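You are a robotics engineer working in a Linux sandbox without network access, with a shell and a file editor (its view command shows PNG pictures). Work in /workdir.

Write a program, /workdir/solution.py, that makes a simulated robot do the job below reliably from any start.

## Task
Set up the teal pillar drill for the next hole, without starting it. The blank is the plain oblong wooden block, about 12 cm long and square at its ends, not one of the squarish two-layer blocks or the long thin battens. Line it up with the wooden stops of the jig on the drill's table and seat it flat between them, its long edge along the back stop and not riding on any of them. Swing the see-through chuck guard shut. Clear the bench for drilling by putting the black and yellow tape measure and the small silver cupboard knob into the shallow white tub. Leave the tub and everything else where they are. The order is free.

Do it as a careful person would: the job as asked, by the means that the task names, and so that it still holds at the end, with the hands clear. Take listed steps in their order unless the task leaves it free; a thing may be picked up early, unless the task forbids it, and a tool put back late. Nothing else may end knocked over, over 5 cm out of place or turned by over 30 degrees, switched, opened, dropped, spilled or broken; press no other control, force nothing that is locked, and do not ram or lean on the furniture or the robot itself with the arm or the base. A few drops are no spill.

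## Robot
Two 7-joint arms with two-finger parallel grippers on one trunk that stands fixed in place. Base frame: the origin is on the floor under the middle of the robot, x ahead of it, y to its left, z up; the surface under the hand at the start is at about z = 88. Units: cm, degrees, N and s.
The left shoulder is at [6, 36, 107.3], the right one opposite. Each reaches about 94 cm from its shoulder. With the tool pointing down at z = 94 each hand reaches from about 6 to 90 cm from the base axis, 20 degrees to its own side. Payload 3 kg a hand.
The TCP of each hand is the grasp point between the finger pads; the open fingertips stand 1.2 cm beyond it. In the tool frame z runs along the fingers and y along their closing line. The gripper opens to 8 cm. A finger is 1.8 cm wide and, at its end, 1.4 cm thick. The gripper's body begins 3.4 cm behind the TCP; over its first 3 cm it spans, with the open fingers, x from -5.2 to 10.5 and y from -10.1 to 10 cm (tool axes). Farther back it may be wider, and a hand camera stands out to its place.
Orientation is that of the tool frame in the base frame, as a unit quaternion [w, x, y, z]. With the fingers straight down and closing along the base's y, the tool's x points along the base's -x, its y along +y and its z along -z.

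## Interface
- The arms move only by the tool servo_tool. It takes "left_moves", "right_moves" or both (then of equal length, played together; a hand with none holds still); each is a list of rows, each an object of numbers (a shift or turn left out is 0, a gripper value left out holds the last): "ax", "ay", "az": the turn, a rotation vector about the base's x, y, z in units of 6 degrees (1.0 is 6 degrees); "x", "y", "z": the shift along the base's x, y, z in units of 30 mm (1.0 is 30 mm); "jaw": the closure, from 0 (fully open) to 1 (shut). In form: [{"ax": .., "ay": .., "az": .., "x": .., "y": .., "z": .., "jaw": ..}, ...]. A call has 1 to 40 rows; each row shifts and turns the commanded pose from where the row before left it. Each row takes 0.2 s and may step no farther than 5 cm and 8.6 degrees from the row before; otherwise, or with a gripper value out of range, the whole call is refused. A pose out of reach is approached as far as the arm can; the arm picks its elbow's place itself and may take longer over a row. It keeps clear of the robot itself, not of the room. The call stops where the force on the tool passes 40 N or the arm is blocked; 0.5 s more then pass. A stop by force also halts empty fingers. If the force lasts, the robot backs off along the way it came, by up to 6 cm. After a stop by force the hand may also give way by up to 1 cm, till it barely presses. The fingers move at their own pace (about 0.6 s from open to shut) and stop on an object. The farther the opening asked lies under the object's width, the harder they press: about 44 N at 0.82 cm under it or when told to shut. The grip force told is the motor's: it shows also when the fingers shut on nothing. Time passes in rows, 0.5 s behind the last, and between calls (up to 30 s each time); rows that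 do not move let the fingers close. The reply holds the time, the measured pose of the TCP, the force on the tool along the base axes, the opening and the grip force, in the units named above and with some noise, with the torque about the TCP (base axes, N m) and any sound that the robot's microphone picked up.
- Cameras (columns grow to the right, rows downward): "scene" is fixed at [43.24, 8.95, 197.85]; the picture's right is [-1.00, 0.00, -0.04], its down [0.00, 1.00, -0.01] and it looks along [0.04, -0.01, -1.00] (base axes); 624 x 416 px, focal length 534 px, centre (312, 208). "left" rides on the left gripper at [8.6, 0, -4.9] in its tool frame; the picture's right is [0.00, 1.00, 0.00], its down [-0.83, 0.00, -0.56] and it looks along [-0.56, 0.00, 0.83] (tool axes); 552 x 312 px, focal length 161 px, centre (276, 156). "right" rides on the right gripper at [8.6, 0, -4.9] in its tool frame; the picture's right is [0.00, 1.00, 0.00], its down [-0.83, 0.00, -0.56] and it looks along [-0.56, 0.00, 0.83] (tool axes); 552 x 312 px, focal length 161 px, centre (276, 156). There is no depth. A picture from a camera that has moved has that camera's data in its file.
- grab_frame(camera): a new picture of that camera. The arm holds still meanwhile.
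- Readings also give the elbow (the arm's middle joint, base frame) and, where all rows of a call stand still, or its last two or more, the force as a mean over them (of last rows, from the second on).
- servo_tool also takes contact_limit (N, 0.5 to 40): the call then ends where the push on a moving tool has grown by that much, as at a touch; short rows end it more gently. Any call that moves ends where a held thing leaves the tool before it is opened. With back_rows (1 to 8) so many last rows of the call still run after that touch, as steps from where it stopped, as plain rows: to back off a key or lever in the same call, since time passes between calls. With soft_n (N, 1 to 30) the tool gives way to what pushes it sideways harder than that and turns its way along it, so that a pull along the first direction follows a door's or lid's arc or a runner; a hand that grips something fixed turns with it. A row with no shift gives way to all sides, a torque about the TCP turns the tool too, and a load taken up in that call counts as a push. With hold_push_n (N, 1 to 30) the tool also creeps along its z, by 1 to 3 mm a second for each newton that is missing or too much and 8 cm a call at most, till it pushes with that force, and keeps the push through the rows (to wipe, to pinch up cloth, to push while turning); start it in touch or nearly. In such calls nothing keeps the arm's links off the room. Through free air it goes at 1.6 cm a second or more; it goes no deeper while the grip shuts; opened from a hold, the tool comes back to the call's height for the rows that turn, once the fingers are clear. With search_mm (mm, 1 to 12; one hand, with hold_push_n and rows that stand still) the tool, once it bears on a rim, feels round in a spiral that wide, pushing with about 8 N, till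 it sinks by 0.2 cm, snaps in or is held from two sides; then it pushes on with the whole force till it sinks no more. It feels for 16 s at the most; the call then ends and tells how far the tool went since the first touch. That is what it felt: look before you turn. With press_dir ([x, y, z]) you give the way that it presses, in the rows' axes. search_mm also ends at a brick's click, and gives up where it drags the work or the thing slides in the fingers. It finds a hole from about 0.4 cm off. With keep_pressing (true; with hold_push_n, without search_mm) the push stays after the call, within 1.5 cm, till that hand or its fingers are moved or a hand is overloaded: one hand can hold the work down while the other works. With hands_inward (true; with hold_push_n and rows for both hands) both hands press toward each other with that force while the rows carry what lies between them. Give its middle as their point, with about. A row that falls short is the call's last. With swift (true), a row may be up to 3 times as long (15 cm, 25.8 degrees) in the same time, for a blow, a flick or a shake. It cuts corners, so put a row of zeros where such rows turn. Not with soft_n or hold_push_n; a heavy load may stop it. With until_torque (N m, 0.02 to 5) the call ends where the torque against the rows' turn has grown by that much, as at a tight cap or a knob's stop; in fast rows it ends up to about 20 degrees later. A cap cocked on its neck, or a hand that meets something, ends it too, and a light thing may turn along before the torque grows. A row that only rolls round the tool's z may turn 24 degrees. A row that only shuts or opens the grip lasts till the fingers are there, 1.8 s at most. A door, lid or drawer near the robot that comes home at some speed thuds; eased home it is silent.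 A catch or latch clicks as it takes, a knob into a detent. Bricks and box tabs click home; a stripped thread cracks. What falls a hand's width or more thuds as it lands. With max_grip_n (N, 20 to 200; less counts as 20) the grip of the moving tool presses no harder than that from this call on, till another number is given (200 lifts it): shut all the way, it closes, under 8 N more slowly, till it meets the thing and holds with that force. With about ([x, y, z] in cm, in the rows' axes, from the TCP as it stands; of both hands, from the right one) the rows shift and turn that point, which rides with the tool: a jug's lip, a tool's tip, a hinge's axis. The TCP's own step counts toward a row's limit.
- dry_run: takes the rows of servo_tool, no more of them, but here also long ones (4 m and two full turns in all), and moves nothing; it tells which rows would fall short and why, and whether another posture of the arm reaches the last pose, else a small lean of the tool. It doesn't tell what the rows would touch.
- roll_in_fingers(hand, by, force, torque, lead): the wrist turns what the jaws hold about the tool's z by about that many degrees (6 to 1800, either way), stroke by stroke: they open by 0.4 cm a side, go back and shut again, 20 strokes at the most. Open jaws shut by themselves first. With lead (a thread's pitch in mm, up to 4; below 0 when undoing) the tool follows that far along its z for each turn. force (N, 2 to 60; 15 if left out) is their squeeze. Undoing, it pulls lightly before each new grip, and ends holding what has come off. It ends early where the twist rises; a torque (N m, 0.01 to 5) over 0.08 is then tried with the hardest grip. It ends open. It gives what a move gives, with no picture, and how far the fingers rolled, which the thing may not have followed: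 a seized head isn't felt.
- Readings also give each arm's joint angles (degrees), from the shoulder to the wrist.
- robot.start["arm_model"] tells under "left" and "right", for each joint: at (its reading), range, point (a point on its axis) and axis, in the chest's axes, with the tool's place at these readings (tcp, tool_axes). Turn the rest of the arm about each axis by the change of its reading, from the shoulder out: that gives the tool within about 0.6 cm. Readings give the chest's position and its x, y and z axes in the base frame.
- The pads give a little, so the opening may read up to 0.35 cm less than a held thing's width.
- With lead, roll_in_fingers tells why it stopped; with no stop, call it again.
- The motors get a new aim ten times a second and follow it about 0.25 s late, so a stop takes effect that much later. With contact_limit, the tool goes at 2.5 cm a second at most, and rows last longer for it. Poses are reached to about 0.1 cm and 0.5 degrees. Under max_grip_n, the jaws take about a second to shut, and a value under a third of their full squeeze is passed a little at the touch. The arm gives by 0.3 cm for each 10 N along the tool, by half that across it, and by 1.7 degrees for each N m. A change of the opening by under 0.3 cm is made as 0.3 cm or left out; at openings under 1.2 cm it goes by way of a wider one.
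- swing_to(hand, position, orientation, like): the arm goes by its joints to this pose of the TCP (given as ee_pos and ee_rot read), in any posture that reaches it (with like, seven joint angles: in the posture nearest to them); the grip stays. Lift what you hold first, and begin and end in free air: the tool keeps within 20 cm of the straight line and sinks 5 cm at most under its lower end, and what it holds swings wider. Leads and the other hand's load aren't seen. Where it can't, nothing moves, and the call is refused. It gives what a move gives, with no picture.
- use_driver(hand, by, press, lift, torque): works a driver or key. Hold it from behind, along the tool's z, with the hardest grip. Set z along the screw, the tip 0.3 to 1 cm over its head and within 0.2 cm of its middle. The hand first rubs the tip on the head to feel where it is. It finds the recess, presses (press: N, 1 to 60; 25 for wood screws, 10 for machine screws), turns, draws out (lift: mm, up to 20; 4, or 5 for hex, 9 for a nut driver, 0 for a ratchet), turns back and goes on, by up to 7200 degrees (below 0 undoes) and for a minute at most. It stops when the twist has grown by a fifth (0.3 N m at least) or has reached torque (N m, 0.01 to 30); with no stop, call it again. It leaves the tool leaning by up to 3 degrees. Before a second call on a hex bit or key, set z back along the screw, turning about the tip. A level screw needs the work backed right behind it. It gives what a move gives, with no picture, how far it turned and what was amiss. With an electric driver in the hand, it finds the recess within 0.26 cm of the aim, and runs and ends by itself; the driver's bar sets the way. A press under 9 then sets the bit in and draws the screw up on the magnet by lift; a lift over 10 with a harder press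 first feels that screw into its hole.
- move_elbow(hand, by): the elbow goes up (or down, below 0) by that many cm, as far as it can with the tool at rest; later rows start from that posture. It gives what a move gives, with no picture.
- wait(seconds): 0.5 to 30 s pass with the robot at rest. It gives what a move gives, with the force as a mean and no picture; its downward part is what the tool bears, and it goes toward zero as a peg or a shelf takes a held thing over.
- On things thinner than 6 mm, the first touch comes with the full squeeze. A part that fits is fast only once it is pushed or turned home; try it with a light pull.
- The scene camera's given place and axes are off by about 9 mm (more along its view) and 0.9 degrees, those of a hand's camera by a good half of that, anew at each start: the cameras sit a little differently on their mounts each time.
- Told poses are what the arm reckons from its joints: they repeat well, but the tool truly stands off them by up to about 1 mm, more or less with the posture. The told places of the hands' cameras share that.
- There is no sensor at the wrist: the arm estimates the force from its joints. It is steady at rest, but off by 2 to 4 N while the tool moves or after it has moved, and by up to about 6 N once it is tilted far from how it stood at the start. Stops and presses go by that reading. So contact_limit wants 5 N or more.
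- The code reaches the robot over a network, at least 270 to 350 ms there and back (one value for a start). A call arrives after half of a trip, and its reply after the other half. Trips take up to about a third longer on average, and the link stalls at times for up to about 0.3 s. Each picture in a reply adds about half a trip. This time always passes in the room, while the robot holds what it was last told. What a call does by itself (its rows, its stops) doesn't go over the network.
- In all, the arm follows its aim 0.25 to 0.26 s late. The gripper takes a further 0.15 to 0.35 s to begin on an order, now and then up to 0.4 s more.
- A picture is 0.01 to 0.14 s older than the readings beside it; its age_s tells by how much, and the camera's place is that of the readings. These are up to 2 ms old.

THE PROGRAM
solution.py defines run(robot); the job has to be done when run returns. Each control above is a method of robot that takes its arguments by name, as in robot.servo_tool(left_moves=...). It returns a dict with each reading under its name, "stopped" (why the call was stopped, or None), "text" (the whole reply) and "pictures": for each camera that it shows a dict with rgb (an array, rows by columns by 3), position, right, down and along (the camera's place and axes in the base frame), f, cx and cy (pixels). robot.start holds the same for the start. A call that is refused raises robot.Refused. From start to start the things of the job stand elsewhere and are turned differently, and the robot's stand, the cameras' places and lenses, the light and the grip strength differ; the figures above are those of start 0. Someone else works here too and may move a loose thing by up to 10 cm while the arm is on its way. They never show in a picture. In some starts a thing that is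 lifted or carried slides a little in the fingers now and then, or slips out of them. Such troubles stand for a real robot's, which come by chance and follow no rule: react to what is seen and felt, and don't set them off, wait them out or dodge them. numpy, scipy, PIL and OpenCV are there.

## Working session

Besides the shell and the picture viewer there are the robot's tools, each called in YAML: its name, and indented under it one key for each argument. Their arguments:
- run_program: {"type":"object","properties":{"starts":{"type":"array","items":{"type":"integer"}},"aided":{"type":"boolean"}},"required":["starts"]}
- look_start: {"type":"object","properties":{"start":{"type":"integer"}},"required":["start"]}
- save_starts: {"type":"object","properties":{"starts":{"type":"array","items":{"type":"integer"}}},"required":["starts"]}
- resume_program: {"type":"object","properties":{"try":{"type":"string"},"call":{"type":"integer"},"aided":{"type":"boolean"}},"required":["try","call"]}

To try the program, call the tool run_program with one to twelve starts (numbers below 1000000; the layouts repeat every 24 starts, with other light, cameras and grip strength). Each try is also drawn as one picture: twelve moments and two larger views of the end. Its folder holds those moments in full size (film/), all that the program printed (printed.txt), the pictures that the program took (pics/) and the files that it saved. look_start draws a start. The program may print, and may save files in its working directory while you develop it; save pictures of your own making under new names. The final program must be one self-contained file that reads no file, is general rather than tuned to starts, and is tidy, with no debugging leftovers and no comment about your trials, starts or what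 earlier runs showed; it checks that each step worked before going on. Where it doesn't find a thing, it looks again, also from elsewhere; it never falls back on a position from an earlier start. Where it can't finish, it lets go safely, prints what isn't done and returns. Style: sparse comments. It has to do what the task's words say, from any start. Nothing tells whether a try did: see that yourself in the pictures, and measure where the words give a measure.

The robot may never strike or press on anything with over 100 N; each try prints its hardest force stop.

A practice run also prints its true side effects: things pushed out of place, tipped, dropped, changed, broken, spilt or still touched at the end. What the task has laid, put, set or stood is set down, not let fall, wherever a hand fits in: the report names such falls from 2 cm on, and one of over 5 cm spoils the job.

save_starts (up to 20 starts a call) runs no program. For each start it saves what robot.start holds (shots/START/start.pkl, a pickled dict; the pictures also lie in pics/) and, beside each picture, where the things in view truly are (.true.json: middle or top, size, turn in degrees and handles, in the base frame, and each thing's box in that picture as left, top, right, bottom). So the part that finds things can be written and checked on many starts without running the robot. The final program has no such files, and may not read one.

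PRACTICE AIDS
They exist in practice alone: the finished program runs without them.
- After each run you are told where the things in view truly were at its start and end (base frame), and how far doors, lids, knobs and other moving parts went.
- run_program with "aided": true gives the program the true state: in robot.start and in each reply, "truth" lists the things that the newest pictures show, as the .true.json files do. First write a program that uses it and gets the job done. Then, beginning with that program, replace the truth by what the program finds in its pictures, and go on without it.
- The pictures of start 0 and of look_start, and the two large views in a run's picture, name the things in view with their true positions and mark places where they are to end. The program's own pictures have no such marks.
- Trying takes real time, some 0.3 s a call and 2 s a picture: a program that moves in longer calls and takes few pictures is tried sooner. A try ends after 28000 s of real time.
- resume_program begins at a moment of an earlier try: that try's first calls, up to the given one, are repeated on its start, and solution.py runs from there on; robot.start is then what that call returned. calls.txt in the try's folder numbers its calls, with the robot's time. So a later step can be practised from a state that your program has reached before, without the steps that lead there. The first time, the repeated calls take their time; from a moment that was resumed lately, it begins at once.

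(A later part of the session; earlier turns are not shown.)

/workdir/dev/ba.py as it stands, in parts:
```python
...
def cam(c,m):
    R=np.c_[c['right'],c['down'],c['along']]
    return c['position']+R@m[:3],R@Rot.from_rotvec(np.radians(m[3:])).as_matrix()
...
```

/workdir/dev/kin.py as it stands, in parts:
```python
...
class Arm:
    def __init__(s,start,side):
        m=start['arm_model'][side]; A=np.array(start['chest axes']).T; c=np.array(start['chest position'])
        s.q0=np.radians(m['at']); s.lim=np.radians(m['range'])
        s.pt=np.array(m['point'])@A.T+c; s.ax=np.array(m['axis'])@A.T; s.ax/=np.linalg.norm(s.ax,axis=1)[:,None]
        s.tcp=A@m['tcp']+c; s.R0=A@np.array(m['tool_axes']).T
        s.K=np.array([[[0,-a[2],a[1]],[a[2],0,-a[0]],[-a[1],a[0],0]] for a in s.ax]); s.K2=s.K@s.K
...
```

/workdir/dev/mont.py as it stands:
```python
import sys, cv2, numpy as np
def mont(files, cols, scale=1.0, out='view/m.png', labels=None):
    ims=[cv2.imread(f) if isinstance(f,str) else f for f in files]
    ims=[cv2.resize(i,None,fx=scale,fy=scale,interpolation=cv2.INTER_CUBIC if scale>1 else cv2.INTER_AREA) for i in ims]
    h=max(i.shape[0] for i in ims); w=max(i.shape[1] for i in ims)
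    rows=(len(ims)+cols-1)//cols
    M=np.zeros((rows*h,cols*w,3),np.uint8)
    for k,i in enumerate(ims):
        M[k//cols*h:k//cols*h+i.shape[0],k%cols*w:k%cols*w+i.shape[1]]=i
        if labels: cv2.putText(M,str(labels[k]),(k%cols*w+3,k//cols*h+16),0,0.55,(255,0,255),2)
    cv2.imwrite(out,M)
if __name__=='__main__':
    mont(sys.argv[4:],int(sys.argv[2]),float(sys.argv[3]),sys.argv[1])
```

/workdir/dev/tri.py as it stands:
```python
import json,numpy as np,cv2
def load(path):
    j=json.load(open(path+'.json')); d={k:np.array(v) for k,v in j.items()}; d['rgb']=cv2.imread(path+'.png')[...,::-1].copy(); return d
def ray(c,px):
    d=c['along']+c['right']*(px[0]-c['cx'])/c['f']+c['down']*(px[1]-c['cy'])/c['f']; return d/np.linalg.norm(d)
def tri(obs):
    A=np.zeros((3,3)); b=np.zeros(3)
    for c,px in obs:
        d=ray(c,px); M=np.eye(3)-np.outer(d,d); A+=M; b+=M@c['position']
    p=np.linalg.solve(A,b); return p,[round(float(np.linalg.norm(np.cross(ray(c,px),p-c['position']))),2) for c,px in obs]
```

run_program:
  starts: [0]
  aided: true

```text
start 0: the program ran to its end; ended at 81 s after 54 calls; force stops 1, the hardest at 63 N; side effects: none; picture: runs/005_start0/film.png
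truly, at the start (base frame, cm): fixing block middle [56.3, -2.2, 90.2], turned 45.0 degrees; drill jig top [76.0, 15.0, 102.0], turned -90.0 degrees; chuck guard middle [60.0, 21.6, 120.4], turned to 90.0 degrees (shut 0.0, open 100.0); tape measure middle [53.6, 11.9, 91.3], turned -70.0 degrees; shallow white tub middle [59.6, -22.1, 90.8], turned -9.0 degrees; cupboard knob middle [50.3, 26.1, 89.3], turned 32.0 degrees; drill start button middle [66.9, 17.2, 133.2], slid to -0.0 (shut 0.0, open 0.4); drill stop button middle [66.9, 12.8, 133.2], slid to -0.0 (shut 0.0, open 0.4); drill feed lever middle [76.2, 4.7, 138.2], turned to -0.0 degrees (shut 0.0, open 95.0); drill quill middle [76.0, 15.0, 128.3], slid to -0.0 (shut 0.0, open 6.5); drill chuck middle [76.0, 15.0, 120.4], turned to 0.0 degrees (shut 0.0, open 360.0); drill speed dial middle [82.0, 22.7, 133.5], turned to 0.0 degrees (shut 0.0, open 90.0)
truly, at the end (base frame, cm): fixing block middle [56.3, -2.2, 90.2], turned 45.0 degrees; drill jig top [76.0, 15.0, 102.0], turned -90.0 degrees; chuck guard middle [66.2, 14.1, 120.4], turned to 22.1 degrees (shut 0.0, open 100.0); tape measure middle [53.6, 11.9, 91.3], turned -70.0 degrees; shallow white tub middle [59.6, -22.1, 90.8], turned -9.0 degrees; cupboard knob middle [50.3, 26.1, 89.3], turned 32.0 degrees; drill chuck middle [76.0, 15.0, 120.4], turned to 0.0 degrees (shut 0.0, open 360.0); drill stop button middle [66.9, 12.8, 133.2], slid to -0.0 (shut 0.0, open 0.4); drill start button middle [66.9, 17.2, 133.2], slid to -0.0 (shut 0.0, open 0.4); drill quill middle [76.0, 15.0, 128.3], slid to -0.0 (shut 0.0, open 6.5); drill speed dial middle [82.0, 22.7, 133.5], turned to 0.0 degrees (shut 0.0, open 90.0); drill feed lever middle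 [76.2, 4.7, 138.2], turned to -0.0 degrees (shut 0.0, open 95.0)
truly, parts that move: chuck guard turns from 0 (shut) to 100 (open) degrees: 90 at the start, 22.1 to 90 on the way, 22.1 at the end; drill start button slides from 0 (shut) to 4 (open) mm: -0 at the start, -0 to -0 on the way, -0 at the end; drill stop button slides from 0 (shut) to 4 (open) mm: -0 at the start, -0 to -0 on the way, -0 at the end; drill feed lever turns from 0 (shut) to 95 (open) degrees: -0 at the start, -0 to -0 on the way, -0 at the end; drill quill slides from 0 (shut) to 65 (open) mm: -0 at the start, -0 to -0 on the way, -0 at the end; drill chuck turns from 0 (shut) to 360 (open) degrees: 0 at the start, 0 to 0 on the way, 0 at the end; drill speed dial turns from 0 (shut) to 90 (open) degrees: 0 at the start, 0 to 0 on the way, 0 at the end; air clamp valve turns from 0 (shut) to 90 (open) degrees: -0 at the start, -0 to -0 on the way, -0 at the end
, -19.3, -55.6]
  guard [55.2] [] ['stops so far: 1, the hardest at 63 N']
left [ 61.28  16.49 120.  ] -> [61.26, 16.56, 119.98] 0.22 None 62.4 F [0.7, -0.1, 0.1] M [0.3, -0.19, -0.27] w 0.0 [102.6, -43.8, -73.2, 144.0, 11.9, -28.9, -51.6]
  guard [41.3] [] ['stops so far: 1, the hardest at 63 N']
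left [ 63.08  14.77 120.  ] -> [62.34, 15.46, 119.98] 2.95 None 64.6 F [-0.2, 1.2, -0.1] M [0.28, -0.19, -0.14] w 0.0 [103.8, -29.8, -78.5, 142.1, 0.5, -32.8, -30.0]
  guard [32.4] [] ['stops so far: 1, the hardest at 63 N']
left [ 64.51  13.91 120.  ] -> [62.46, 15.41, 120.05] 7.49 None 66.3 F [0.3, -0.1, -0.7] M [0.29, -0.19, -0.1] w 0.0 [104.2, -29.0, -78.7, 141.8, 1.2, -33.1, -29.9]
  guard [31.7] [] ['stops so far: 1, the hardest at 63 N']
left [ 66.07  13.32 120.  ] -> [62.61, 15.33, 120.06] 12.6 None 68.2 F [1.1, -0.2, -0.2] M [0.23, -0.22, -0.05] w 0.0 [104.1, -27.6, -79.6, 141.5, -1.4, -33.0, -26.7]
  guard [30.6] [] ['stops so far: 1, the hardest at 63 N']
left [ 66.88  13.12 120.  ] -> [62.72, 15.27, 119.98] 14.55 None 70.0 F [1.8, 0.7, 0.5] M [0.19, -0.07, -0.22] w 0.0 [103.3, -24.7, -80.0, 141.3, -3.6, -32.7, -22.4]
  guard [29.3] [] ['stops so far: 1, the hardest at 63 N']
left [ 67.37  13.04 120.  ] -> [62.96, 15.12, 119.86] 15.56 None 71.7 F [0.8, 0.3, 1.3] M [0.33, -0.02, -0.17] w 0.0 [103.9, -23.9, -80.4, 140.8, -2.7, -32.4, -22.1]
  guard [27.7] [] ['stops so far: 1, the hardest at 63 N']
left [ 67.7  13.  120. ] -> [63.02, 14.96, 119.78] 16.14 None 73.4 F [-0.2, 0.1, 0.5] M [0.33, -0.01, -0.06] w 0.0 [104.7, -23.1, -81.0, 140.7, -2.1, -32.9, -21.8]
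  guard [26.8] [] ['stops so far: 1, the hardest at 63 N']
left [ 68.03  12.97 120.  ] -> [63.24, 14.91, 119.66] 16.26 None 75.1 F [1.2, 0.1, -0.6] M [0.11, -0.22, -0.13] w 0.0 [104.7, -20.7, -81.5, 140.3, -2.5, -32.8, -19.1]
  guard [25.3] [] ['stops so far: 1, the hardest at 63 N']
left [ 68.37  12.95 120.  ] -> [63.46, 14.81, 119.64] 16.68 None 76.8 F [0.7, 1.6, -0.3] M [0.08, -0.12, -0.19] w 0.0 [105.7, -19.9, -82.4, 139.9, -1.9, -33.0, -18.9]
  guard [23.8] [] ['stops so far: 1, the hardest at 63 N']
left [ 68.7   12.95 120.  ] -> [63.64, 14.72, 119.6] 17.15 None 78.6 F [-0.2, 0.1, 0.1] M [0.17, -0.03, -0.07] w 0.0 [105.7, -17.9, -83.1, 139.5, -3.3, -32.6, -15.7]
  guard [22.1] [] ['stops so far: 1, the hardest at 63 N']
left [ 60.7  13.  120. ] -> [63.54, 14.74, 119.56] 13.74 None 80.3 F [1.3, 0.4, 0.6] M [0.27, 0.03, -0.15] w 0.0 [106.1, -19.5, -81.9, 139.7, 1.3, -32.9, -20.5]
  guard [22.1]
```

```bash
cd /workdir; cut -c1-260 runs/005_start0/printed.txt | head -34
```

```text
swing right [ 16. -14.  12.  94.   3. 100.  25.] -> [14.6, -14.4, 13.3, 93.5, 3.3, 100.3, 25.3] [ 45.07 -12.55 134.25] [45.05, -12.52, 134.28] 1.0 None []
swing right [ -7. -14.  32.  94.   3. 100.  25.] -> [-5.9, -14.1, 31.2, 93.5, 2.9, 100.4, 25.4] [ 46.35 -12.82 132.56] [46.34, -12.8, 132.57] 1.7 None []
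swing right [-60 -50   0 140   0  60   0] -> [-58.5, -50.2, -1.1, 140.2, -1.3, 59.8, 0.7] [ 24.69 -68.46 128.65] [24.63, -68.47, 128.63] 2.7 None []
swing right [ -60  -50    0  140    0   60 -170] -> [-55.3, -50.1, -3.1, 139.9, -3.9, 60.4, -166.8] [ 24.69 -68.45 128.65] [24.66, -68.41, 128.67] 5.0 None []
swing right [ 20 -30   0 130   0  70  20] -> [19.5, -29.9, 0.3, 129.9, 0.4, 70.1, 19.6] [ 46.26 -21.37 121.38] [46.3, -21.38, 121.34] 5.6 None []
swing right [ 18.   4.  -3. 119.   0.  58.  14.] -> [16.9, 3.5, -2.3, 119.0, 0.1, 57.5, 14.7] [ 60. -22. 104.] [60.03, -21.97, 104.02] 2.0 None []
swing right [ 17.   9.  -3. 118.   1.  53.  14.] -> [16.4, 9.2, -2.5, 117.7, 0.4, 53.0, 14.0] [ 62. -22. 100.] [62.0, -22.03, 100.04] 1.2 None []
swing right [21. 35.  0. 85. -0. 60. 22.] -> [21.3, 34.7, 0.3, 85.0, -0.3, 60.5, 21.6] [ 72. -10.  96.] [72.0, -9.91, 96.04] 2.0 None []
swing right [24. 40.  1. 81. -1. 59. 25.] -> [23.5, 39.1, 0.9, 81.9, -0.5, 59.0, 24.4] [72. -6. 93.] [71.95, -6.34, 93.22] 1.5 stopped (right hand): the force on the tool passed its limit at 63 N (the readings are from after the stop); the commanded pose is no
swing right [21. 31.  0. 79. -0. 70. 22.] -> [21.1, 30.7, 0.5, 79.6, -0.3, 69.7, 21.6] [ 72. -10. 104.] [72.01, -10.04, 103.97] 1.4 None ['stops so far']
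right [ 70 -10 115] -> [69.95, -9.95, 115.0] 0.2 None 25.8 F [1.1, -1.0, 0.4] M [0.07, 0.22, 0.03] w 8.0 [21.6, 25.8, 0.8, 71.2, -0.4, 83.2, 22.2]
[3.37676132e-14 1.97746796e+01 4.33781124e-14]
swing right [ 27.  22. -15.  94.  72.  69.  72.] -> [25.2, 21.8, -13.0, 94.1, 71.1, 68.7, 72.1] [ 70.  -5. 112.] [70.02, -5.04, 112.03] 2.8 None ['stops so far']
right [ 80  -5 112] -> [79.92, -5.0, 112.1] 0.42 None 30.1 F [-0.3, 1.3, -0.2] M [0.02, -0.3, 0.09] w 8.0 [18.6, 43.3, -12.0, 61.2, 70.1, 76.7, 82.0]
   wrist dist 67.9
right [ 83  -5 112] -> [83.1, -4.95, 111.92] 0.33 None 31.5 F [-0.4, -0.2, -2.6] M [0.5, -0.27, 0.1] w 8.0 [15.4, 54.5, -11.0, 43.2, 70.0, 79.8, 87.8]
   wrist dist 70.85
right [ 84  -5 112] -> [83.96, -5.03, 111.89] 0.33 None 32.8 F [0.1, 1.2, -2.9] M [0.33, -0.26, 0.12] w 8.0 [14.1, 59.9, -10.7, 33.9, 69.5, 81.1, 90.9]
   wrist dist 71.58
right [ 85  -5 112] -> [84.1, -4.93, 111.91] 0.26 None 34.0 F [-1.4, 0.8, -2.0] M [0.29, -0.25, -0.05] w 8.0 [12.9, 64.8, -10.0, 25.3, 68.6, 82.6, 94.3]
   wrist dist 71.8
right [ 86  -5 112] -> [84.07, -4.96, 111.93] 0.3 None 35.1 F [-1.3, 0.3, -2.2] M [0.24, -0.42, 0.11] w 8.0 [12.8, 64.9, -9.8, 25.0, 68.4, 82.7, 94.4]
   wrist dist 71.78
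right [ 87  -5 112] -> [84.07, -4.97, 111.96] 0.3 None 36.3 F [-1.5, 0.4, -2.6] M [0.27, -0.37, -0.09] w 8.0 [12.8, 64.6, -9.6, 25.6, 68.3, 82.6, 94.2]
   wrist dist 71.78
right [ 88  -5 112] -> [84.12, -5.0, 111.94] 0.29 None 37.5 F [-1.9, 0.1, -1.5] M [0.18, -0.4, -0.01] w 8.0 [12.7, 64.1, -9.0, 26.4, 67.8, 82.3, 93.9]
   wrist dist 71.78
right [ 90  -5 112] -> [84.13, -5.0, 111.89] 0.3 None 38.6 F [-1.7, 0.0, -1.9] M [0.17, -0.4, 0.05] w 8.0 [12.7, 64.2, -9.1, 26.4, 67.8, 82.2, 93.9]
   wrist dist 71.83
right [ 70 -15 115] -> [69.91, -14.97, 114.99] 0.33 None 41.0 F [-0.4, -0.4, -0.8] M [0.23, -0.27, 0.2] w 8.0 [14.3, 17.2, -11.4, 96.0, 66.6, 77.0, 70.8]
swing right [ 20 -30   0 130   0  70  20] -> [21.1, -30.1, -0.8, 130.1, -0.7, 70.0, 20.6] [ 46.26 -21.37 121.38] [46.22, -21.38, 121.41] 2.6 None ['stops so far']
left [ 45  35 130] -> [44.97, 35.08, 129.99] 0.22 None 47.1 F [0.7, 1.3, 0.0] M [0.32, -0.16, -0.16] w 0.0 [36.1, -68.5, -32.9, 163.8, 6.5, 4.5, -37.4]
left [ 59.2  27.5 120. ] -> [59.07, 27.52, 119.98] 0.28 None 50.0 F [3.5, -0.8, -1.2] M [0.18, -0.12, -0.46] w 0.0 [83.1, -69.6, -71.8, 143.1, -0.1, 12.8, -65.3]
left [ 59.2  23.5 120. ] -> [59.33, 23.43, 119.97] 0.2 None 53.3 F [1.3, 1.1, -2.4] M [-0.06, -0.29, -0.4] w 0.0 [88.5, -67.0, -72.0, 143.4, 0.6, 7.0, -64.0]
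```

```bash
cd /workdir
python3 - <<'E'
import sys; sys.path.insert(0,'dev')
from ba import *
M=np.load('dev/mount0.npy')
P='runs/003_start0/pics/'
def cal(c,m):
    p,R=cam(c,m); c=dict(c); c['position']=p; c['right'],c['down'],c['along']=R.T; return c
R=[cal(load(P+n+'_right'),M[0]) for n in ('002','006','008','010','014','017')]
L=[cal(load(P+n+'_left'),M[1]) for n in ('019','022','024','027','030')]
def r(x,y): k=int(y//530)*2+int(x//938); return R[k],((x%938)/1.7,(y%530)/1.7)
def l(x,y): k=int(y//530)*2+int(x//938); return L[k],((x%938)/1.7,(y%530)/1.7)
pts={
'bit tip':[r(1409,257),r(474,1417),l(489,764),l(1410,780)],
'chuck bot':[r(1409,303),r(472,1531),l(488,824),l(1410,848),r(1430,849)],
'quill top':[l(488,903),l(1409,937),r(1432,935)],
'hinge bot':[l(457,786),l(1316,810),l(381,1211)],
'hinge top':[l(458,946),l(1316,983),l(381,1340)],
'guard knob':[l(267,867),l(1128,882),l(226,1245),l(1375,287)],
'guard corner bot':[l(236,783),l(1133,808),l(216,1198),l(1335,222)],
'wing end bot':[l(1284,231),l(408,191),r(1652,812)],
'wing end top':[l(1281,364),l(402,312),r(1651,936)],
'bar end top':[l(1117,978),l(205,1337),l(226,985),l(1336,396)],
'bar end bot':[l(1118,953),l(205,1320),l(1332,376)],
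'column base':[l(586,724),l(1565,716),r(394,741),r(1290,725)],
'bolt FR':[r(1412,74),r(571,1114),l(398,124),l(1311,105)],
'bolt FL':[r(1504,123),l(513,93),l(1434,41)],
'cover front top L':[l(381,1531),l(520,508)],
'cover front bot L':[l(378,1462),l(528,448)],
'head back':[l(606,1345),l(637,897)],
'motor bot':[r(1207,890),l(1668,905)],
'cup knob top':[r(746,598),r(1618,88)],
}
for n,o in pts.items():
    p,e=tri(o); print(f'{n:18s}',(p-[76,15,0]).round(2).tolist(),e)
a=cv2.imread(P+'008_right.png')[0:60,405:475]; b=cv2.imread(P+'006_right.png')[0:70,325:425]; c=cv2.imread(P+'014_right.png')[0:120,385:475]
mont([cv2.resize(x[::-1,::-1],None,fx=s,fy=s,interpolation=cv2.INTER_CUBIC) for x,s in ((a,8),(b,6),(c,4))],3,1,'view/a.png')
E
```

```text
bit tip            [0.02, -0.06, 110.13] [0.17, 0.13, 0.08, 0.04]
chuck bot          [0.05, -0.18, 117.36] [0.14, 0.18, 0.13, 0.05, 0.14]
quill top          [-0.07, 0.13, 126.57] [0.05, 0.11, 0.15]
hinge bot          [-7.32, 7.59, 112.99] [0.04, 0.06, 0.05]
hinge top          [-7.19, 7.88, 126.06] [0.05, 0.07, 0.06]
guard knob         [-19.79, 9.37, 117.88] [0.03, 0.13, 0.11, 0.08]
guard corner bot   [-21.82, 7.08, 113.0] [0.09, 0.07, 0.04, 0.03]
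wing end bot       [-21.99, 0.58, 112.95] [0.24, 0.4, 0.17]
wing end top       [-21.12, -0.18, 124.85] [0.12, 0.18, 0.19]
bar end top        [-22.11, 7.77, 125.48] [0.3, 0.2, 0.41, 0.09]
bar end bot        [-22.35, 7.6, 124.06] [0.05, 0.09, 0.06]
column base        [16.2, -0.12, 103.27] [0.14, 0.05, 0.16, 0.04]
bolt FR            [-11.06, -9.97, 91.78] [0.11, 0.01, 0.19, 0.16]
bolt FL            [-10.56, 9.56, 90.38] [1.25, 0.66, 0.68]
cover front top L  [-7.21, 8.08, 145.22] [0.25, 0.25]
cover front bot L  [-7.56, 9.09, 138.5] [0.86, 0.86]
head back          [20.4, 5.06, 127.17] [0.25, 0.25]
motor bot          [27.23, 0.03, 123.04] [0.01, 0.01]
cup knob top       [-25.5, 10.59, 90.76] [0.1, 0.1]
```

View /workdir/view/a.png

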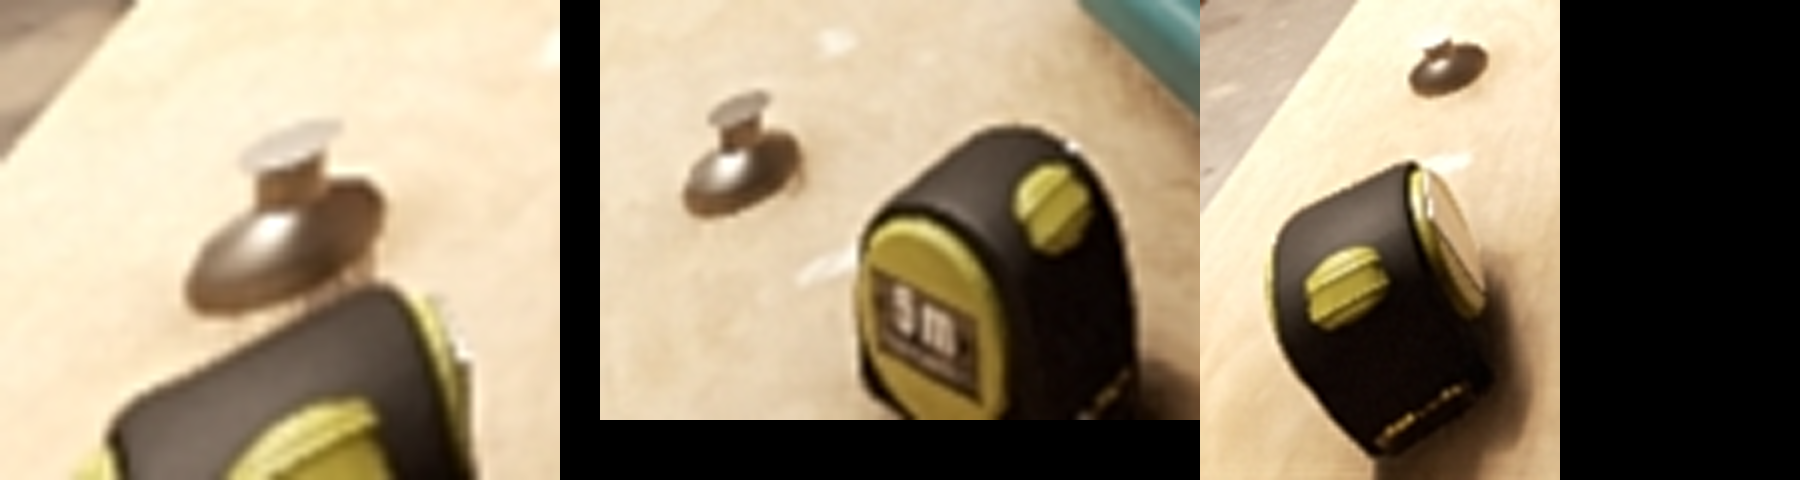

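```bash
cd /workdir; mkdir -p src; cat > src/1_model.py <<'E'
"""Set up the pillar drill: seat the blank, shut the guard, put tape and knob into the tub.

Poses are 4x4 matrices in the base frame, in cm and degrees. The drill's frame has its origin
on the floor under the middle of the jig, x towards the column and y to the left.
"""
from dataclasses import dataclass, replace
from itertools import islice, product

import cv2
import numpy as np
from numpy.linalg import inv, norm
from scipy.ndimage import map_coordinates
from scipy.sparse.csgraph import dijkstra
from scipy.spatial.transform import Rotation

BENCH, BENCH_EDGE = 88.0, -33.0
TABLE, STOP_TOP, STOP_WIDTH = 102.0, 103.1, 1.2
POCKET = (2.4, 6.2)
HINGE = (-7.3, 7.5)
TUB_FLOOR, TUB_INSIDE = 88.7, 6.4
SIZES = {"blank": (12.0, 4.4, 4.4), "tape": (7.0, 3.2, 6.7), "knob": (3.4, 3.4, 2.7), "tub": (15.4, 15.4, 5.6)}


class Setback(Exception):
    """A step did not work out; the job goes on from a fresh look."""


# ---------------------------------------------------------------- poses

def shift(x=0.0, y=0.0, z=0.0):
    pose = np.eye(4)
    pose[:3, 3] = x, y, z
    return pose


def turn(x=0.0, y=0.0, z=0.0):
    pose = np.eye(4)
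    pose[:3, :3] = Rotation.from_rotvec([x, y, z], degrees=True).as_matrix()
    return pose


def aim(azimuth, tilt, spin=0):
    """Tool leaning from straight down towards an azimuth; with no spin its camera is on top."""
    return turn(z=azimuth) @ turn(y=-tilt) @ turn(x=180) @ turn(z=spin)


def apply(pose, points):
    return np.asarray(points, float) @ np.swapaxes(pose[..., :3, :3], -1, -2) + pose[..., None, :3, 3]


def heading(pose):
    return np.degrees(np.arctan2(pose[1, 0], pose[0, 0]))


def difference(a, b):
    """Shift and rotation vector, along the base axes, that take pose a to pose b."""
    return b[:3, 3] - a[:3, 3], Rotation.from_matrix(b[:3, :3] @ a[:3, :3].T).as_rotvec(degrees=True)


def subdivide(paths, steps):
    """Straight legs through the key poses of each path, with so many poses to a leg."""
    paths = np.asarray(paths)
    a, b = paths[:, :-1].reshape(-1, 4, 4), paths[:, 1:].reshape(-1, 4, 4)
    spin = Rotation.from_matrix(b[:, :3, :3] @ a[:, :3, :3].transpose(0, 2, 1)).as_rotvec()
    dense = np.zeros((len(a), steps, 4, 4))
    for i, part in enumerate(np.arange(1, steps + 1) / steps):
        dense[:, i] = a + part * (b - a)
        dense[:, i, :3, :3] = Rotation.from_rotvec(part * spin).as_matrix() @ a[:, :3, :3]
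    return np.concatenate([paths[:, :1], dense.reshape(len(paths), -1, 4, 4)], axis=1)


# ---------------------------------------------------------------- solids

def prism(frame, x0, x1, y0, y1, z0, z1, rounding=0.0, wall=0.0):
    """An upright box in a level frame, with rounded sides or hollow if asked."""
    middle = apply(frame, [[(x0 + x1) / 2, (y0 + y1) / 2, (z0 + z1) / 2]])[0]
    yaw = np.radians(heading(frame))
    return [*middle, np.cos(yaw), np.sin(yaw), (x1 - x0) / 2, (y1 - y0) / 2, (z1 - z0) / 2, rounding, wall]


def clearance(points, radii, solids):
    """Least distance from the solids of each set of spheres (the last but one axis)."""
    px, py, pz = np.moveaxis(points, -1, 0).astype(np.float32)
    least = np.full(px.shape, 99, np.float32)
    for x, y, z, cos, sin, hx, hy, hz, rounding, wall in np.asarray(solids, np.float32):
        dx, dy = px - x, py - y
        a, b = abs(dx * cos + dy * sin) - (hx - rounding), abs(dy * cos - dx * sin) - (hy - rounding)
        side = np.sqrt(np.maximum(a, 0) ** 2 + np.maximum(b, 0) ** 2) + np.minimum(np.maximum(a, b), 0) - rounding
        if wall:
            side = abs(side + wall / 2) - wall / 2
        up = abs(pz - z) - hz
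        gap = np.sqrt(np.maximum(side, 0) ** 2 + np.maximum(up, 0) ** 2) + np.minimum(np.maximum(side, up), 0)
        np.minimum(least, gap, out=least)
    return (least - radii).min(axis=-1)


DRILL_BOXES = {
    "base": (-14.0, 25.5, -12.0, 12.0, BENCH, 91.7),
    "table": (-12.0, 12.7, -11.0, 11.0, 99.5, TABLE),
    "column": (12.7, 20.0, -3.6, 3.6, BENCH, 127.0),
    "bit": (-0.4, 0.4, -0.4, 0.4, 110.0, 117.5),
    "chuck": (-1.9, 1.9, -1.9, 1.9, 117.5, 127.0),
    "head": (-7.0, 21.0, -6.5, 6.5, 126.6, 139.0),
    "motor": (21.0, 33.0, -6.0, 6.0, 123.0, 139.0),
    "cover": (-7.8, 33.0, -9.5, 9.5, 138.0, 146.0),
    "switches": (-10.0, -7.0, -5.0, 5.0, 129.0, 137.5),
    "bracket": (-8.2, -2.5, 6.0, 8.6, 125.8, 131.0),
    "dial": (4.0, 8.0, 6.5, 9.0, 131.5, 135.5),
    "lever hub": (0.5, 5.5, -10.0, -6.5, 129.5, 134.5),
    "lever": (-3.5, 3.5, -13.0, -8.5, 134.0, 145.0),
    "lever ball": (-6.5, -1.5, -15.8, -10.8, 144.0, 150.0),
}
BENCH_BOX = (BENCH_EDGE, 33.0, -200.0, 70.0, 0.0, BENCH)
NEIGHBOUR_BOXES = [
    (33.0, 60.0, -200.0, 200.0, 0.0, 250.0),    # wall
    (-20.0, 33.0, 38.0, 48.0, BENCH, 104.0),    # air clamp: hose and valve
    (-16.0, 33.0, 45.0, 70.0, BENCH, 126.0),    # air clamp: ram
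    (-32.0, -20.0, 44.0, 70.0, BENCH, 94.0),    # layered blocks
    (-4.0, 26.0, -50.0, -43.5, BENCH, 94.0),    # brush
    (-2.0, 33.0, -75.0, -60.0, BENCH, 101.0),   # sander: hose
    (-16.0, 33.0, -120.0, -68.0, BENCH, 107.0),  # sander: table
    (-3.0, 33.0, -120.0, -68.0, BENCH, 128.0),  # sander: disc
]
GUARD_BOXES = [
    (-0.3, 0.7, -14.7, 0.6, 113.0, 126.0),      # pane
    (0.0, 7.6, -14.7, -14.0, 113.0, 125.2),     # wing
    (-3.2, 0.0, -14.0, -11.0, 116.5, 119.5),    # knob
]


def stop_boxes():
    x, y = POCKET
    far_x, far_y = x + STOP_WIDTH, y + STOP_WIDTH
    return [(*box, TABLE, STOP_TOP) for box in
            ((-far_x, -x, -far_y, far_y), (x, far_x, -far_y, far_y), (-x, x, -far_y, -y), (-x, x, y, far_y))]


def guard_frame(drill, angle):
    return drill @ shift(*HINGE) @ turn(z=-angle)


@dataclass
class Thing:
    name: str
    pose: np.ndarray
    size: tuple

    @property
    def middle(self):
        return self.pose[:3, 3]

    def corners(self):
        return np.array(list(product((-0.5, 0.5), repeat=3))) * self.size

    def solid(self, grow=0.0):
        level = shift(*self.middle) @ turn(z=heading(self.pose))
        x, y, z = apply(inv(level) @ self.pose, self.corners()).max(axis=0) + grow
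        rounding = x if self.name in ("knob", "tub") else grow
        wall = x - TUB_INSIDE if self.name == "tub" else 0.0
        return prism(level, -x, x, -y, y, -z, z, rounding, wall)

    def spheres(self):
        """Rows of x, y, z and radius that fill the thing, in its own frame."""
        radius = min(self.size) / 2
        core = product(*(np.linspace(radius - s / 2, s / 2 - radius, int(np.ceil(s / radius / 2))) for s in self.size))
        rows = [(*point, radius) for point in core]
        if self.name == "blank":
            rows += [(x, y, z, 0.3) for x in np.linspace(-5.7, 5.7, 6) for y in (-1.9, 1.9) for z in (-1.9, 1.9)]
        return np.array(rows)


def hand_spheres(opening):
    """Rows of x, y, z and radius for fingers, gripper, camera and wrist, in the tool frame."""
    rows = []
    for side in (-1, 1):
        y = side * opening / 2
        rows += [(x, y + side * out, 0.85, 0.4) for x in (-0.55, 0.55) for out in (0.4, 1.0)]
        rows += [(0, y + side * 0.8, -0.4, 0.9), (0, y + side * 1.7, -2.3, 1.1)]
        rows += [(side * 1.35, y, -3.9, 0.5) for y in np.linspace(-9.7, 9.7, 11)]
        rows += [(-4.9, side * 1.3, z, 0.35) for z in (-4.9, -7.6)]
    rows += [(0, y, z, 2.15) for y in np.linspace(-8.2, 8.2, 7) for z in (-5.6, -8.0)]
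    rows += [(-3.4, 0, -6.3, 1.8), (9.4, 0, -6.6, 2.3), (6.3, 0, -7.8, 1.6), (3.8, 0, -8.7, 1.6),
             (0, 0, -13.5, 4.9), (0, -7.0, -12.6, 2.8), (0, 7.5, -10.5, 1.9), (0, 0, -18.5, 4.9), (0, 0, -24.5, 5.0)]
    return np.array(rows)


E
cat > src/2_arm.py <<'E'
# ---------------------------------------------------------------- arms

@dataclass
class Option:
    """A straight-legged tool path that starts in free air."""
    cost: float
    keys: list
    detail: object = None
    first: np.ndarray = None
    last: np.ndarray = None


class Arm:
    STRETCH = 71.3
    LEVERS = np.array([60, 60, 40, 45, 20, 22, 12])
    LINK_RADII = np.array([7.5, 7.5, 7.5, 7.5, 7.0, 6.5, 6.0, 6.3, 6.0, 4.5, 4.5, 4.5])

    def __init__(self, side, start):
        model, chest = start["arm_model"][side], shift(*start["chest position"])
        chest[:3, :3] = np.transpose(start["chest axes"])
        self.side = side
        self.zero = np.radians(model["at"])
        self.low, self.high = np.radians(np.array(model["range"]) + [5, -5]).T
        self.high[[3, 5]] = np.minimum(self.high[[3, 5]], np.radians([162, 150]))
        self.low[3] = np.radians(28)
        self.points = apply(chest, model["point"])
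        self.axes = np.array(model["axis"]) @ chest[:3, :3].T
        self.axes /= norm(self.axes, axis=1, keepdims=True)
        self.skews = np.cross(np.eye(3), self.axes[:, None])
        self.tool = chest @ shift(*model["tcp"])
        self.tool[:3, :3] = Rotation.from_matrix(chest[:3, :3] @ np.transpose(model["tool_axes"])).as_matrix()
        self.shoulder = self.points[0]
        self.random = np.random.default_rng(0)
        self.read(start)

    def read(self, reply):
        w, x, y, z = reply[f"{self.side}_ee_rot"]
        self.pose = shift(*reply[f"{self.side}_ee_pos"])
        self.pose[:3, :3] = Rotation.from_quat([x, y, z, w]).as_matrix()
        self.joints = np.radians(reply[f"{self.side}_joint angles"])
        self.opening = reply[f"{self.side}_grip_width"]
        self.force = np.array(reply[f"{self.side}_ft_force"])

    def forward(self, joints):
        """Tool poses, and points and directions of the joint axes, for rows of joint angles."""
        count = len(joints)
        rotation, origin = np.tile(np.eye(3), (count, 1, 1)), np.zeros((count, 3))
        points, axes = np.zeros((2, count, 7, 3))
        for i, (angle, skew) in enumerate(zip((joints - self.zero).T[..., None, None], self.skews)):
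            points[:, i], axes[:, i] = rotation @ self.points[i] + origin, rotation @ self.axes[i]
            rotation = rotation @ (np.eye(3) + np.sin(angle) * skew + (1 - np.cos(angle)) * (skew @ skew))
            origin = points[:, i] - rotation @ self.points[i]
        poses = np.tile(np.eye(4), (count, 1, 1))
        poses[:, :3, :3], poses[:, :3, 3] = rotation, origin
        return poses @ self.tool, points, axes

    def inverse(self, targets, joints, rounds):
        """Damped least squares from the given joints; also tells which rows arrived."""
        for _ in range(rounds):
            poses, points, axes = self.forward(joints)
            spin = Rotation.from_matrix(targets[:, :3, :3] @ poses[:, :3, :3].transpose(0, 2, 1)).as_rotvec()
            error = np.c_[targets[:, :3, 3] - poses[:, :3, 3], 25 * spin]
            jacobian = np.concatenate([np.cross(axes, poses[:, None, :3, 3] - points), 25 * axes], axis=2)
            damping = (0.3 + 0.4 * norm(error, axis=1))[:, None, None] ** 2 * np.eye(6)
            step = (jacobian @ np.linalg.solve(jacobian.transpose(0, 2, 1) @ jacobian + damping, error[..., None]))[..., 0]
            step /= np.maximum(1, abs(step).max(axis=1, keepdims=True) / 0.5)
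            joints = np.clip(joints + step, self.low, self.high)
        return joints, norm(error, axis=1) < 0.12

    def stretch(self, poses):
        """Least distance from shoulder to wrist at which these tool poses can be had."""
        span = poses[..., :3, 3] - 20.7 * poses[..., :3, 2] - self.shoulder
        along = (span * poses[..., :3, 2]).sum(axis=-1)
        return np.hypot(along, np.sqrt((span ** 2).sum(axis=-1) - along ** 2 + 1e-9) - 8.8)

    def links(self, points, axes):
        """Sphere centres along the upper arm, the elbow and the forearm."""
        shoulder, top, elbow, wrist = points[:, [0, 2, 3, 4]].transpose(1, 0, 2)
        back = axes[:, 4] * np.sign(((elbow - wrist) * axes[:, 4]).sum(axis=1, keepdims=True))
        across = axes[:, 5]
        centres = [shoulder + 0.65 * (top - shoulder), top, elbow + 4 * axes[:, 3], elbow - 4 * axes[:, 3]]
        centres += [wrist + a * back + b * across for a, b in
                    ((35, 0), (28, 0), (21, 2), (0, 0), (0, 6), (5, 8.5), (11, 8), (16, 6))]
        return np.stack(centres, axis=1)

    def spheres(self, joints, hand):
        poses, points, axes = self.forward(joints)
        centres = np.concatenate([apply(poses, hand[:, :3]), self.links(points, axes)], axis=1)
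        return centres, np.r_[hand[:, 3], self.LINK_RADII]

    def effort(self, a, b):
        return norm((a - b) * self.LEVERS, axis=-1)

    def feasible(self, options, stages, hand, origin=None, steps=4, margin=0.25, posed=False):
        """Yield the options that the arm can follow clear of the solids, best first.

        stages is one list of solids, or one for each pose. With posed, the arm is at the first pose already.
        """
        if not options:
            return
        origin = self.joints if origin is None else origin
        paths = subdivide([option.keys for option in options], steps)
        if np.ndim(stages[0][0]) == 0:
            stages = [stages] * paths.shape[1]
        stretch = self.stretch(paths).max(axis=1)
        costs = np.array([option.cost for option in options]) + np.maximum(stretch - 66, 0) * 0.4
        alive, gaps = np.flatnonzero(stretch < self.STRETCH), np.full(len(options), 3.0)
        for i in range(paths.shape[1])[::-1]:
            points = apply(paths[alive, i], hand[:, :3])
            gaps[alive] = np.minimum(gaps[alive], clearance(points, hand[:, 3], stages[i][1:]))
            above = clearance(points, hand[:, 3], stages[i][:1]) > 0.1
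            alive = alive[above & (gaps[alive] > margin)]
        costs += 2.0 / np.maximum(gaps, 0.2)
        alive = alive[np.argsort(costs[alive])]
        for chunk in np.array_split(alive, range(12, len(alive), 12)) if len(alive) else []:
            found = self.postures(paths[chunk], stages, origin, posed)
            for k in sorted(found, key=lambda k: costs[chunk[k]] + found[k][0]):
                cost, first, last = found[k]
                yield replace(options[chunk[k]], cost=costs[chunk[k]] + cost, first=first, last=last)

    def postures(self, paths, stages, origin, posed):
        """For each path that can be followed: a cost and the joint angles at its ends."""
        seeds = origin[None]
        if not posed:
            spread = self.random.normal(size=(23, 7)) * [0.7, 0.5, 0.7, 0.4, 1.1, 0.7, 1.6]
            seeds = np.r_[seeds, origin + 0.4 * spread[:7], np.radians([10, 0, 0, 95, 0, 70, -40]) + spread[7:]]
        owner = np.repeat(np.arange(len(paths)), len(seeds))
        joints = first = np.clip(np.tile(seeds, (len(paths), 1)), self.low, self.high)
        cost = np.zeros(len(owner))
        for i, solids in enumerate(stages):
            joints, arrived = self.inverse(paths[owner, i], joints, 6 if i or posed else 30)
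            if i == 0:
                first = joints
            gap = clearance(self.links(*self.forward(joints)[1:]), self.LINK_RADII, solids)
            slack = np.delete(np.minimum(joints - self.low, self.high - joints), 3, axis=1)
            strain = (np.maximum(0.45 - slack, 0) ** 2).sum(axis=1) * 25 + np.maximum(5 - gap, 0) * 0.8
            keep = arrived & (gap > (0.3 if posed else 1.5))
            owner, joints, first, cost = owner[keep], joints[keep], first[keep], np.maximum(cost, strain)[keep]
            if not len(owner):
                return {}
        elbow_height = self.forward(first)[1][:, 3, 2] - self.shoulder[2]
        cost += self.effort(first, origin) / 40 + np.maximum(8 - elbow_height, 0) * 0.15
        return {owner[k]: (cost[k], first[k], joints[k]) for k in np.argsort(-cost)}

    def route(self, goal, solids, hand, allowed=None):
        """Joint-space corners of a clear way to the goal, by a lazily checked road map."""
        ends = np.array([self.joints, goal])
        end_gaps = clearance(*self.spheres(ends, hand), solids)

        def clear(joints):
            near_end = self.effort(joints[:, None], ends) * 0.12 + np.minimum(end_gaps - 0.2, 2.2)
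            good = clearance(*self.spheres(joints, hand), solids) > np.minimum(near_end.min(axis=1), 2.2)
            return good & allowed(self.forward(joints)[0]) if allowed else good

        def clear_between(a, b):
            line = np.linspace(a, b, int(self.effort(a, b) / 1.2) + 2)
            return clear(line[::6]).all() and clear(line).all()

        if clear_between(*ends):
            return [goal]
        for count in (60, 150, 400):
            line = ends[0] + self.random.uniform(-0.2, 1.2, (count, 1)).clip(0, 1) * (ends[1] - ends[0])
            nodes = line + self.random.normal(size=(count, 7)) * self.random.uniform(0.05, 0.7, (count, 1))
            poses = self.forward(line)[0]
            poses[:, :3, 3] += self.random.uniform(0, 1, (count, 1)) * 0.4 * (self.shoulder - poses[:, :3, 3]) * [1, 1, 0]
            poses[:, 2, 3] += self.random.uniform(0, 12, count)
            nodes = np.clip(np.r_[nodes, self.inverse(poses, line, 8)[0]], self.low, self.high)
            nodes = np.r_[ends, nodes[clear(nodes)]]
            lengths, known = self.effort(nodes[:, None], nodes) ** 1.15 + 15, set()
            for _ in range(3 * count):
                _, before = dijkstra(lengths, indices=0, return_predecessors=True)
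                if before[1] < 0:
                    break
                way = [1]
                while way[0]:
                    way.insert(0, before[way[0]])
                for a, b in zip(way, way[1:]):
                    if (a, b) not in known and not clear_between(nodes[a], nodes[b]):
                        lengths[a, b] = lengths[b, a] = 0
                        break
                    known.add((a, b))
                else:
                    return list(nodes[way[1:]])
        raise Setback(f"no clear way for the {self.side} arm")


E
cat > dev/lib.py <<'E'
import glob,json,pickle,sys
sys.path.insert(0,'/workdir/dev')
for f in sorted(glob.glob('/workdir/src/[0-9]*.py')): exec(compile(open(f).read(),f,'exec'))
from mont import mont
def start_of(i): return pickle.load(open(f'/workdir/shots/{i}/start.pkl','rb'))
def truth_of(i):
    T={}
    for c in ('scene','left','right'):
        for t in json.load(open(f'/workdir/shots/{i}/pics/000_{c}.true.json'))['things']: T.setdefault(t['name'],t)
    return T
def load_pic(path):
    j=json.load(open(path+'.json')); d={k:np.array(v) for k,v in j.items()}; d['rgb']=cv2.imread(path+'.png')[...,::-1].copy(); return d
NAMES={'fixing block':'blank','tape measure':'tape','cupboard knob':'knob','shallow white tub':'tub'}
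def true_drill(T): j=T['drill jig']; return shift(*j['top'][:2])@turn(z=j['yaw']+90)
E
cat > dev/overlay.py <<'E'
from lib import *
def P(c,p):
    q=(p-c['position'])@np.c_[c['right'],c['down'],c['along']]; return q[:,:2]/np.maximum(q[:,2:],1)*c['f']+[c['cx'],c['cy']],q[:,2]
ims=[]
for i,cam in ((2,'scene'),(5,'scene'),(19,'scene'),(13,'scene'),(4,'left'),(3,'right')):
    s=start_of(i); c=s['pictures'][cam]; im=cv2.resize(c['rgb'][...,::-1],None,fx=1.5,fy=1.5); D=true_drill(truth_of(i))
    for side in ('left','right'):
        if cam!='scene': break
        a=Arm(side,s); cen,r=a.spheres(a.joints[None],hand_spheres(8)); px,z=P(c,cen[0])
        for p,rr,zz in zip(px,r,z):
            if rr>1.5: cv2.circle(im,tuple((p*1.5).astype(int)),int(rr/zz*c['f']*1.5),(255,0,0),1)
    for F,bs in ((D,list(DRILL_BOXES.values())+NEIGHBOUR_BOXES[1:]),(guard_frame(D,90),GUARD_BOXES)):
        for b in bs:
            cs=np.array(list(product(b[0:2],b[2:4],b[4:6]))); px,z=P(c,apply(F,cs))
            for m in range(8):
                for k in (1,2,4):
                    if not m&k and min(z[m],z[m|k])>3: cv2.line(im,tuple((px[m]*1.5).astype(int)),tuple((px[m|k]*1.5).astype(int)),(255,0,255),1)
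    ims.append(im)
mont(ims,2,1,'view/a.png')
E
python3 dev/overlay.py
```

```text
(no output)
```

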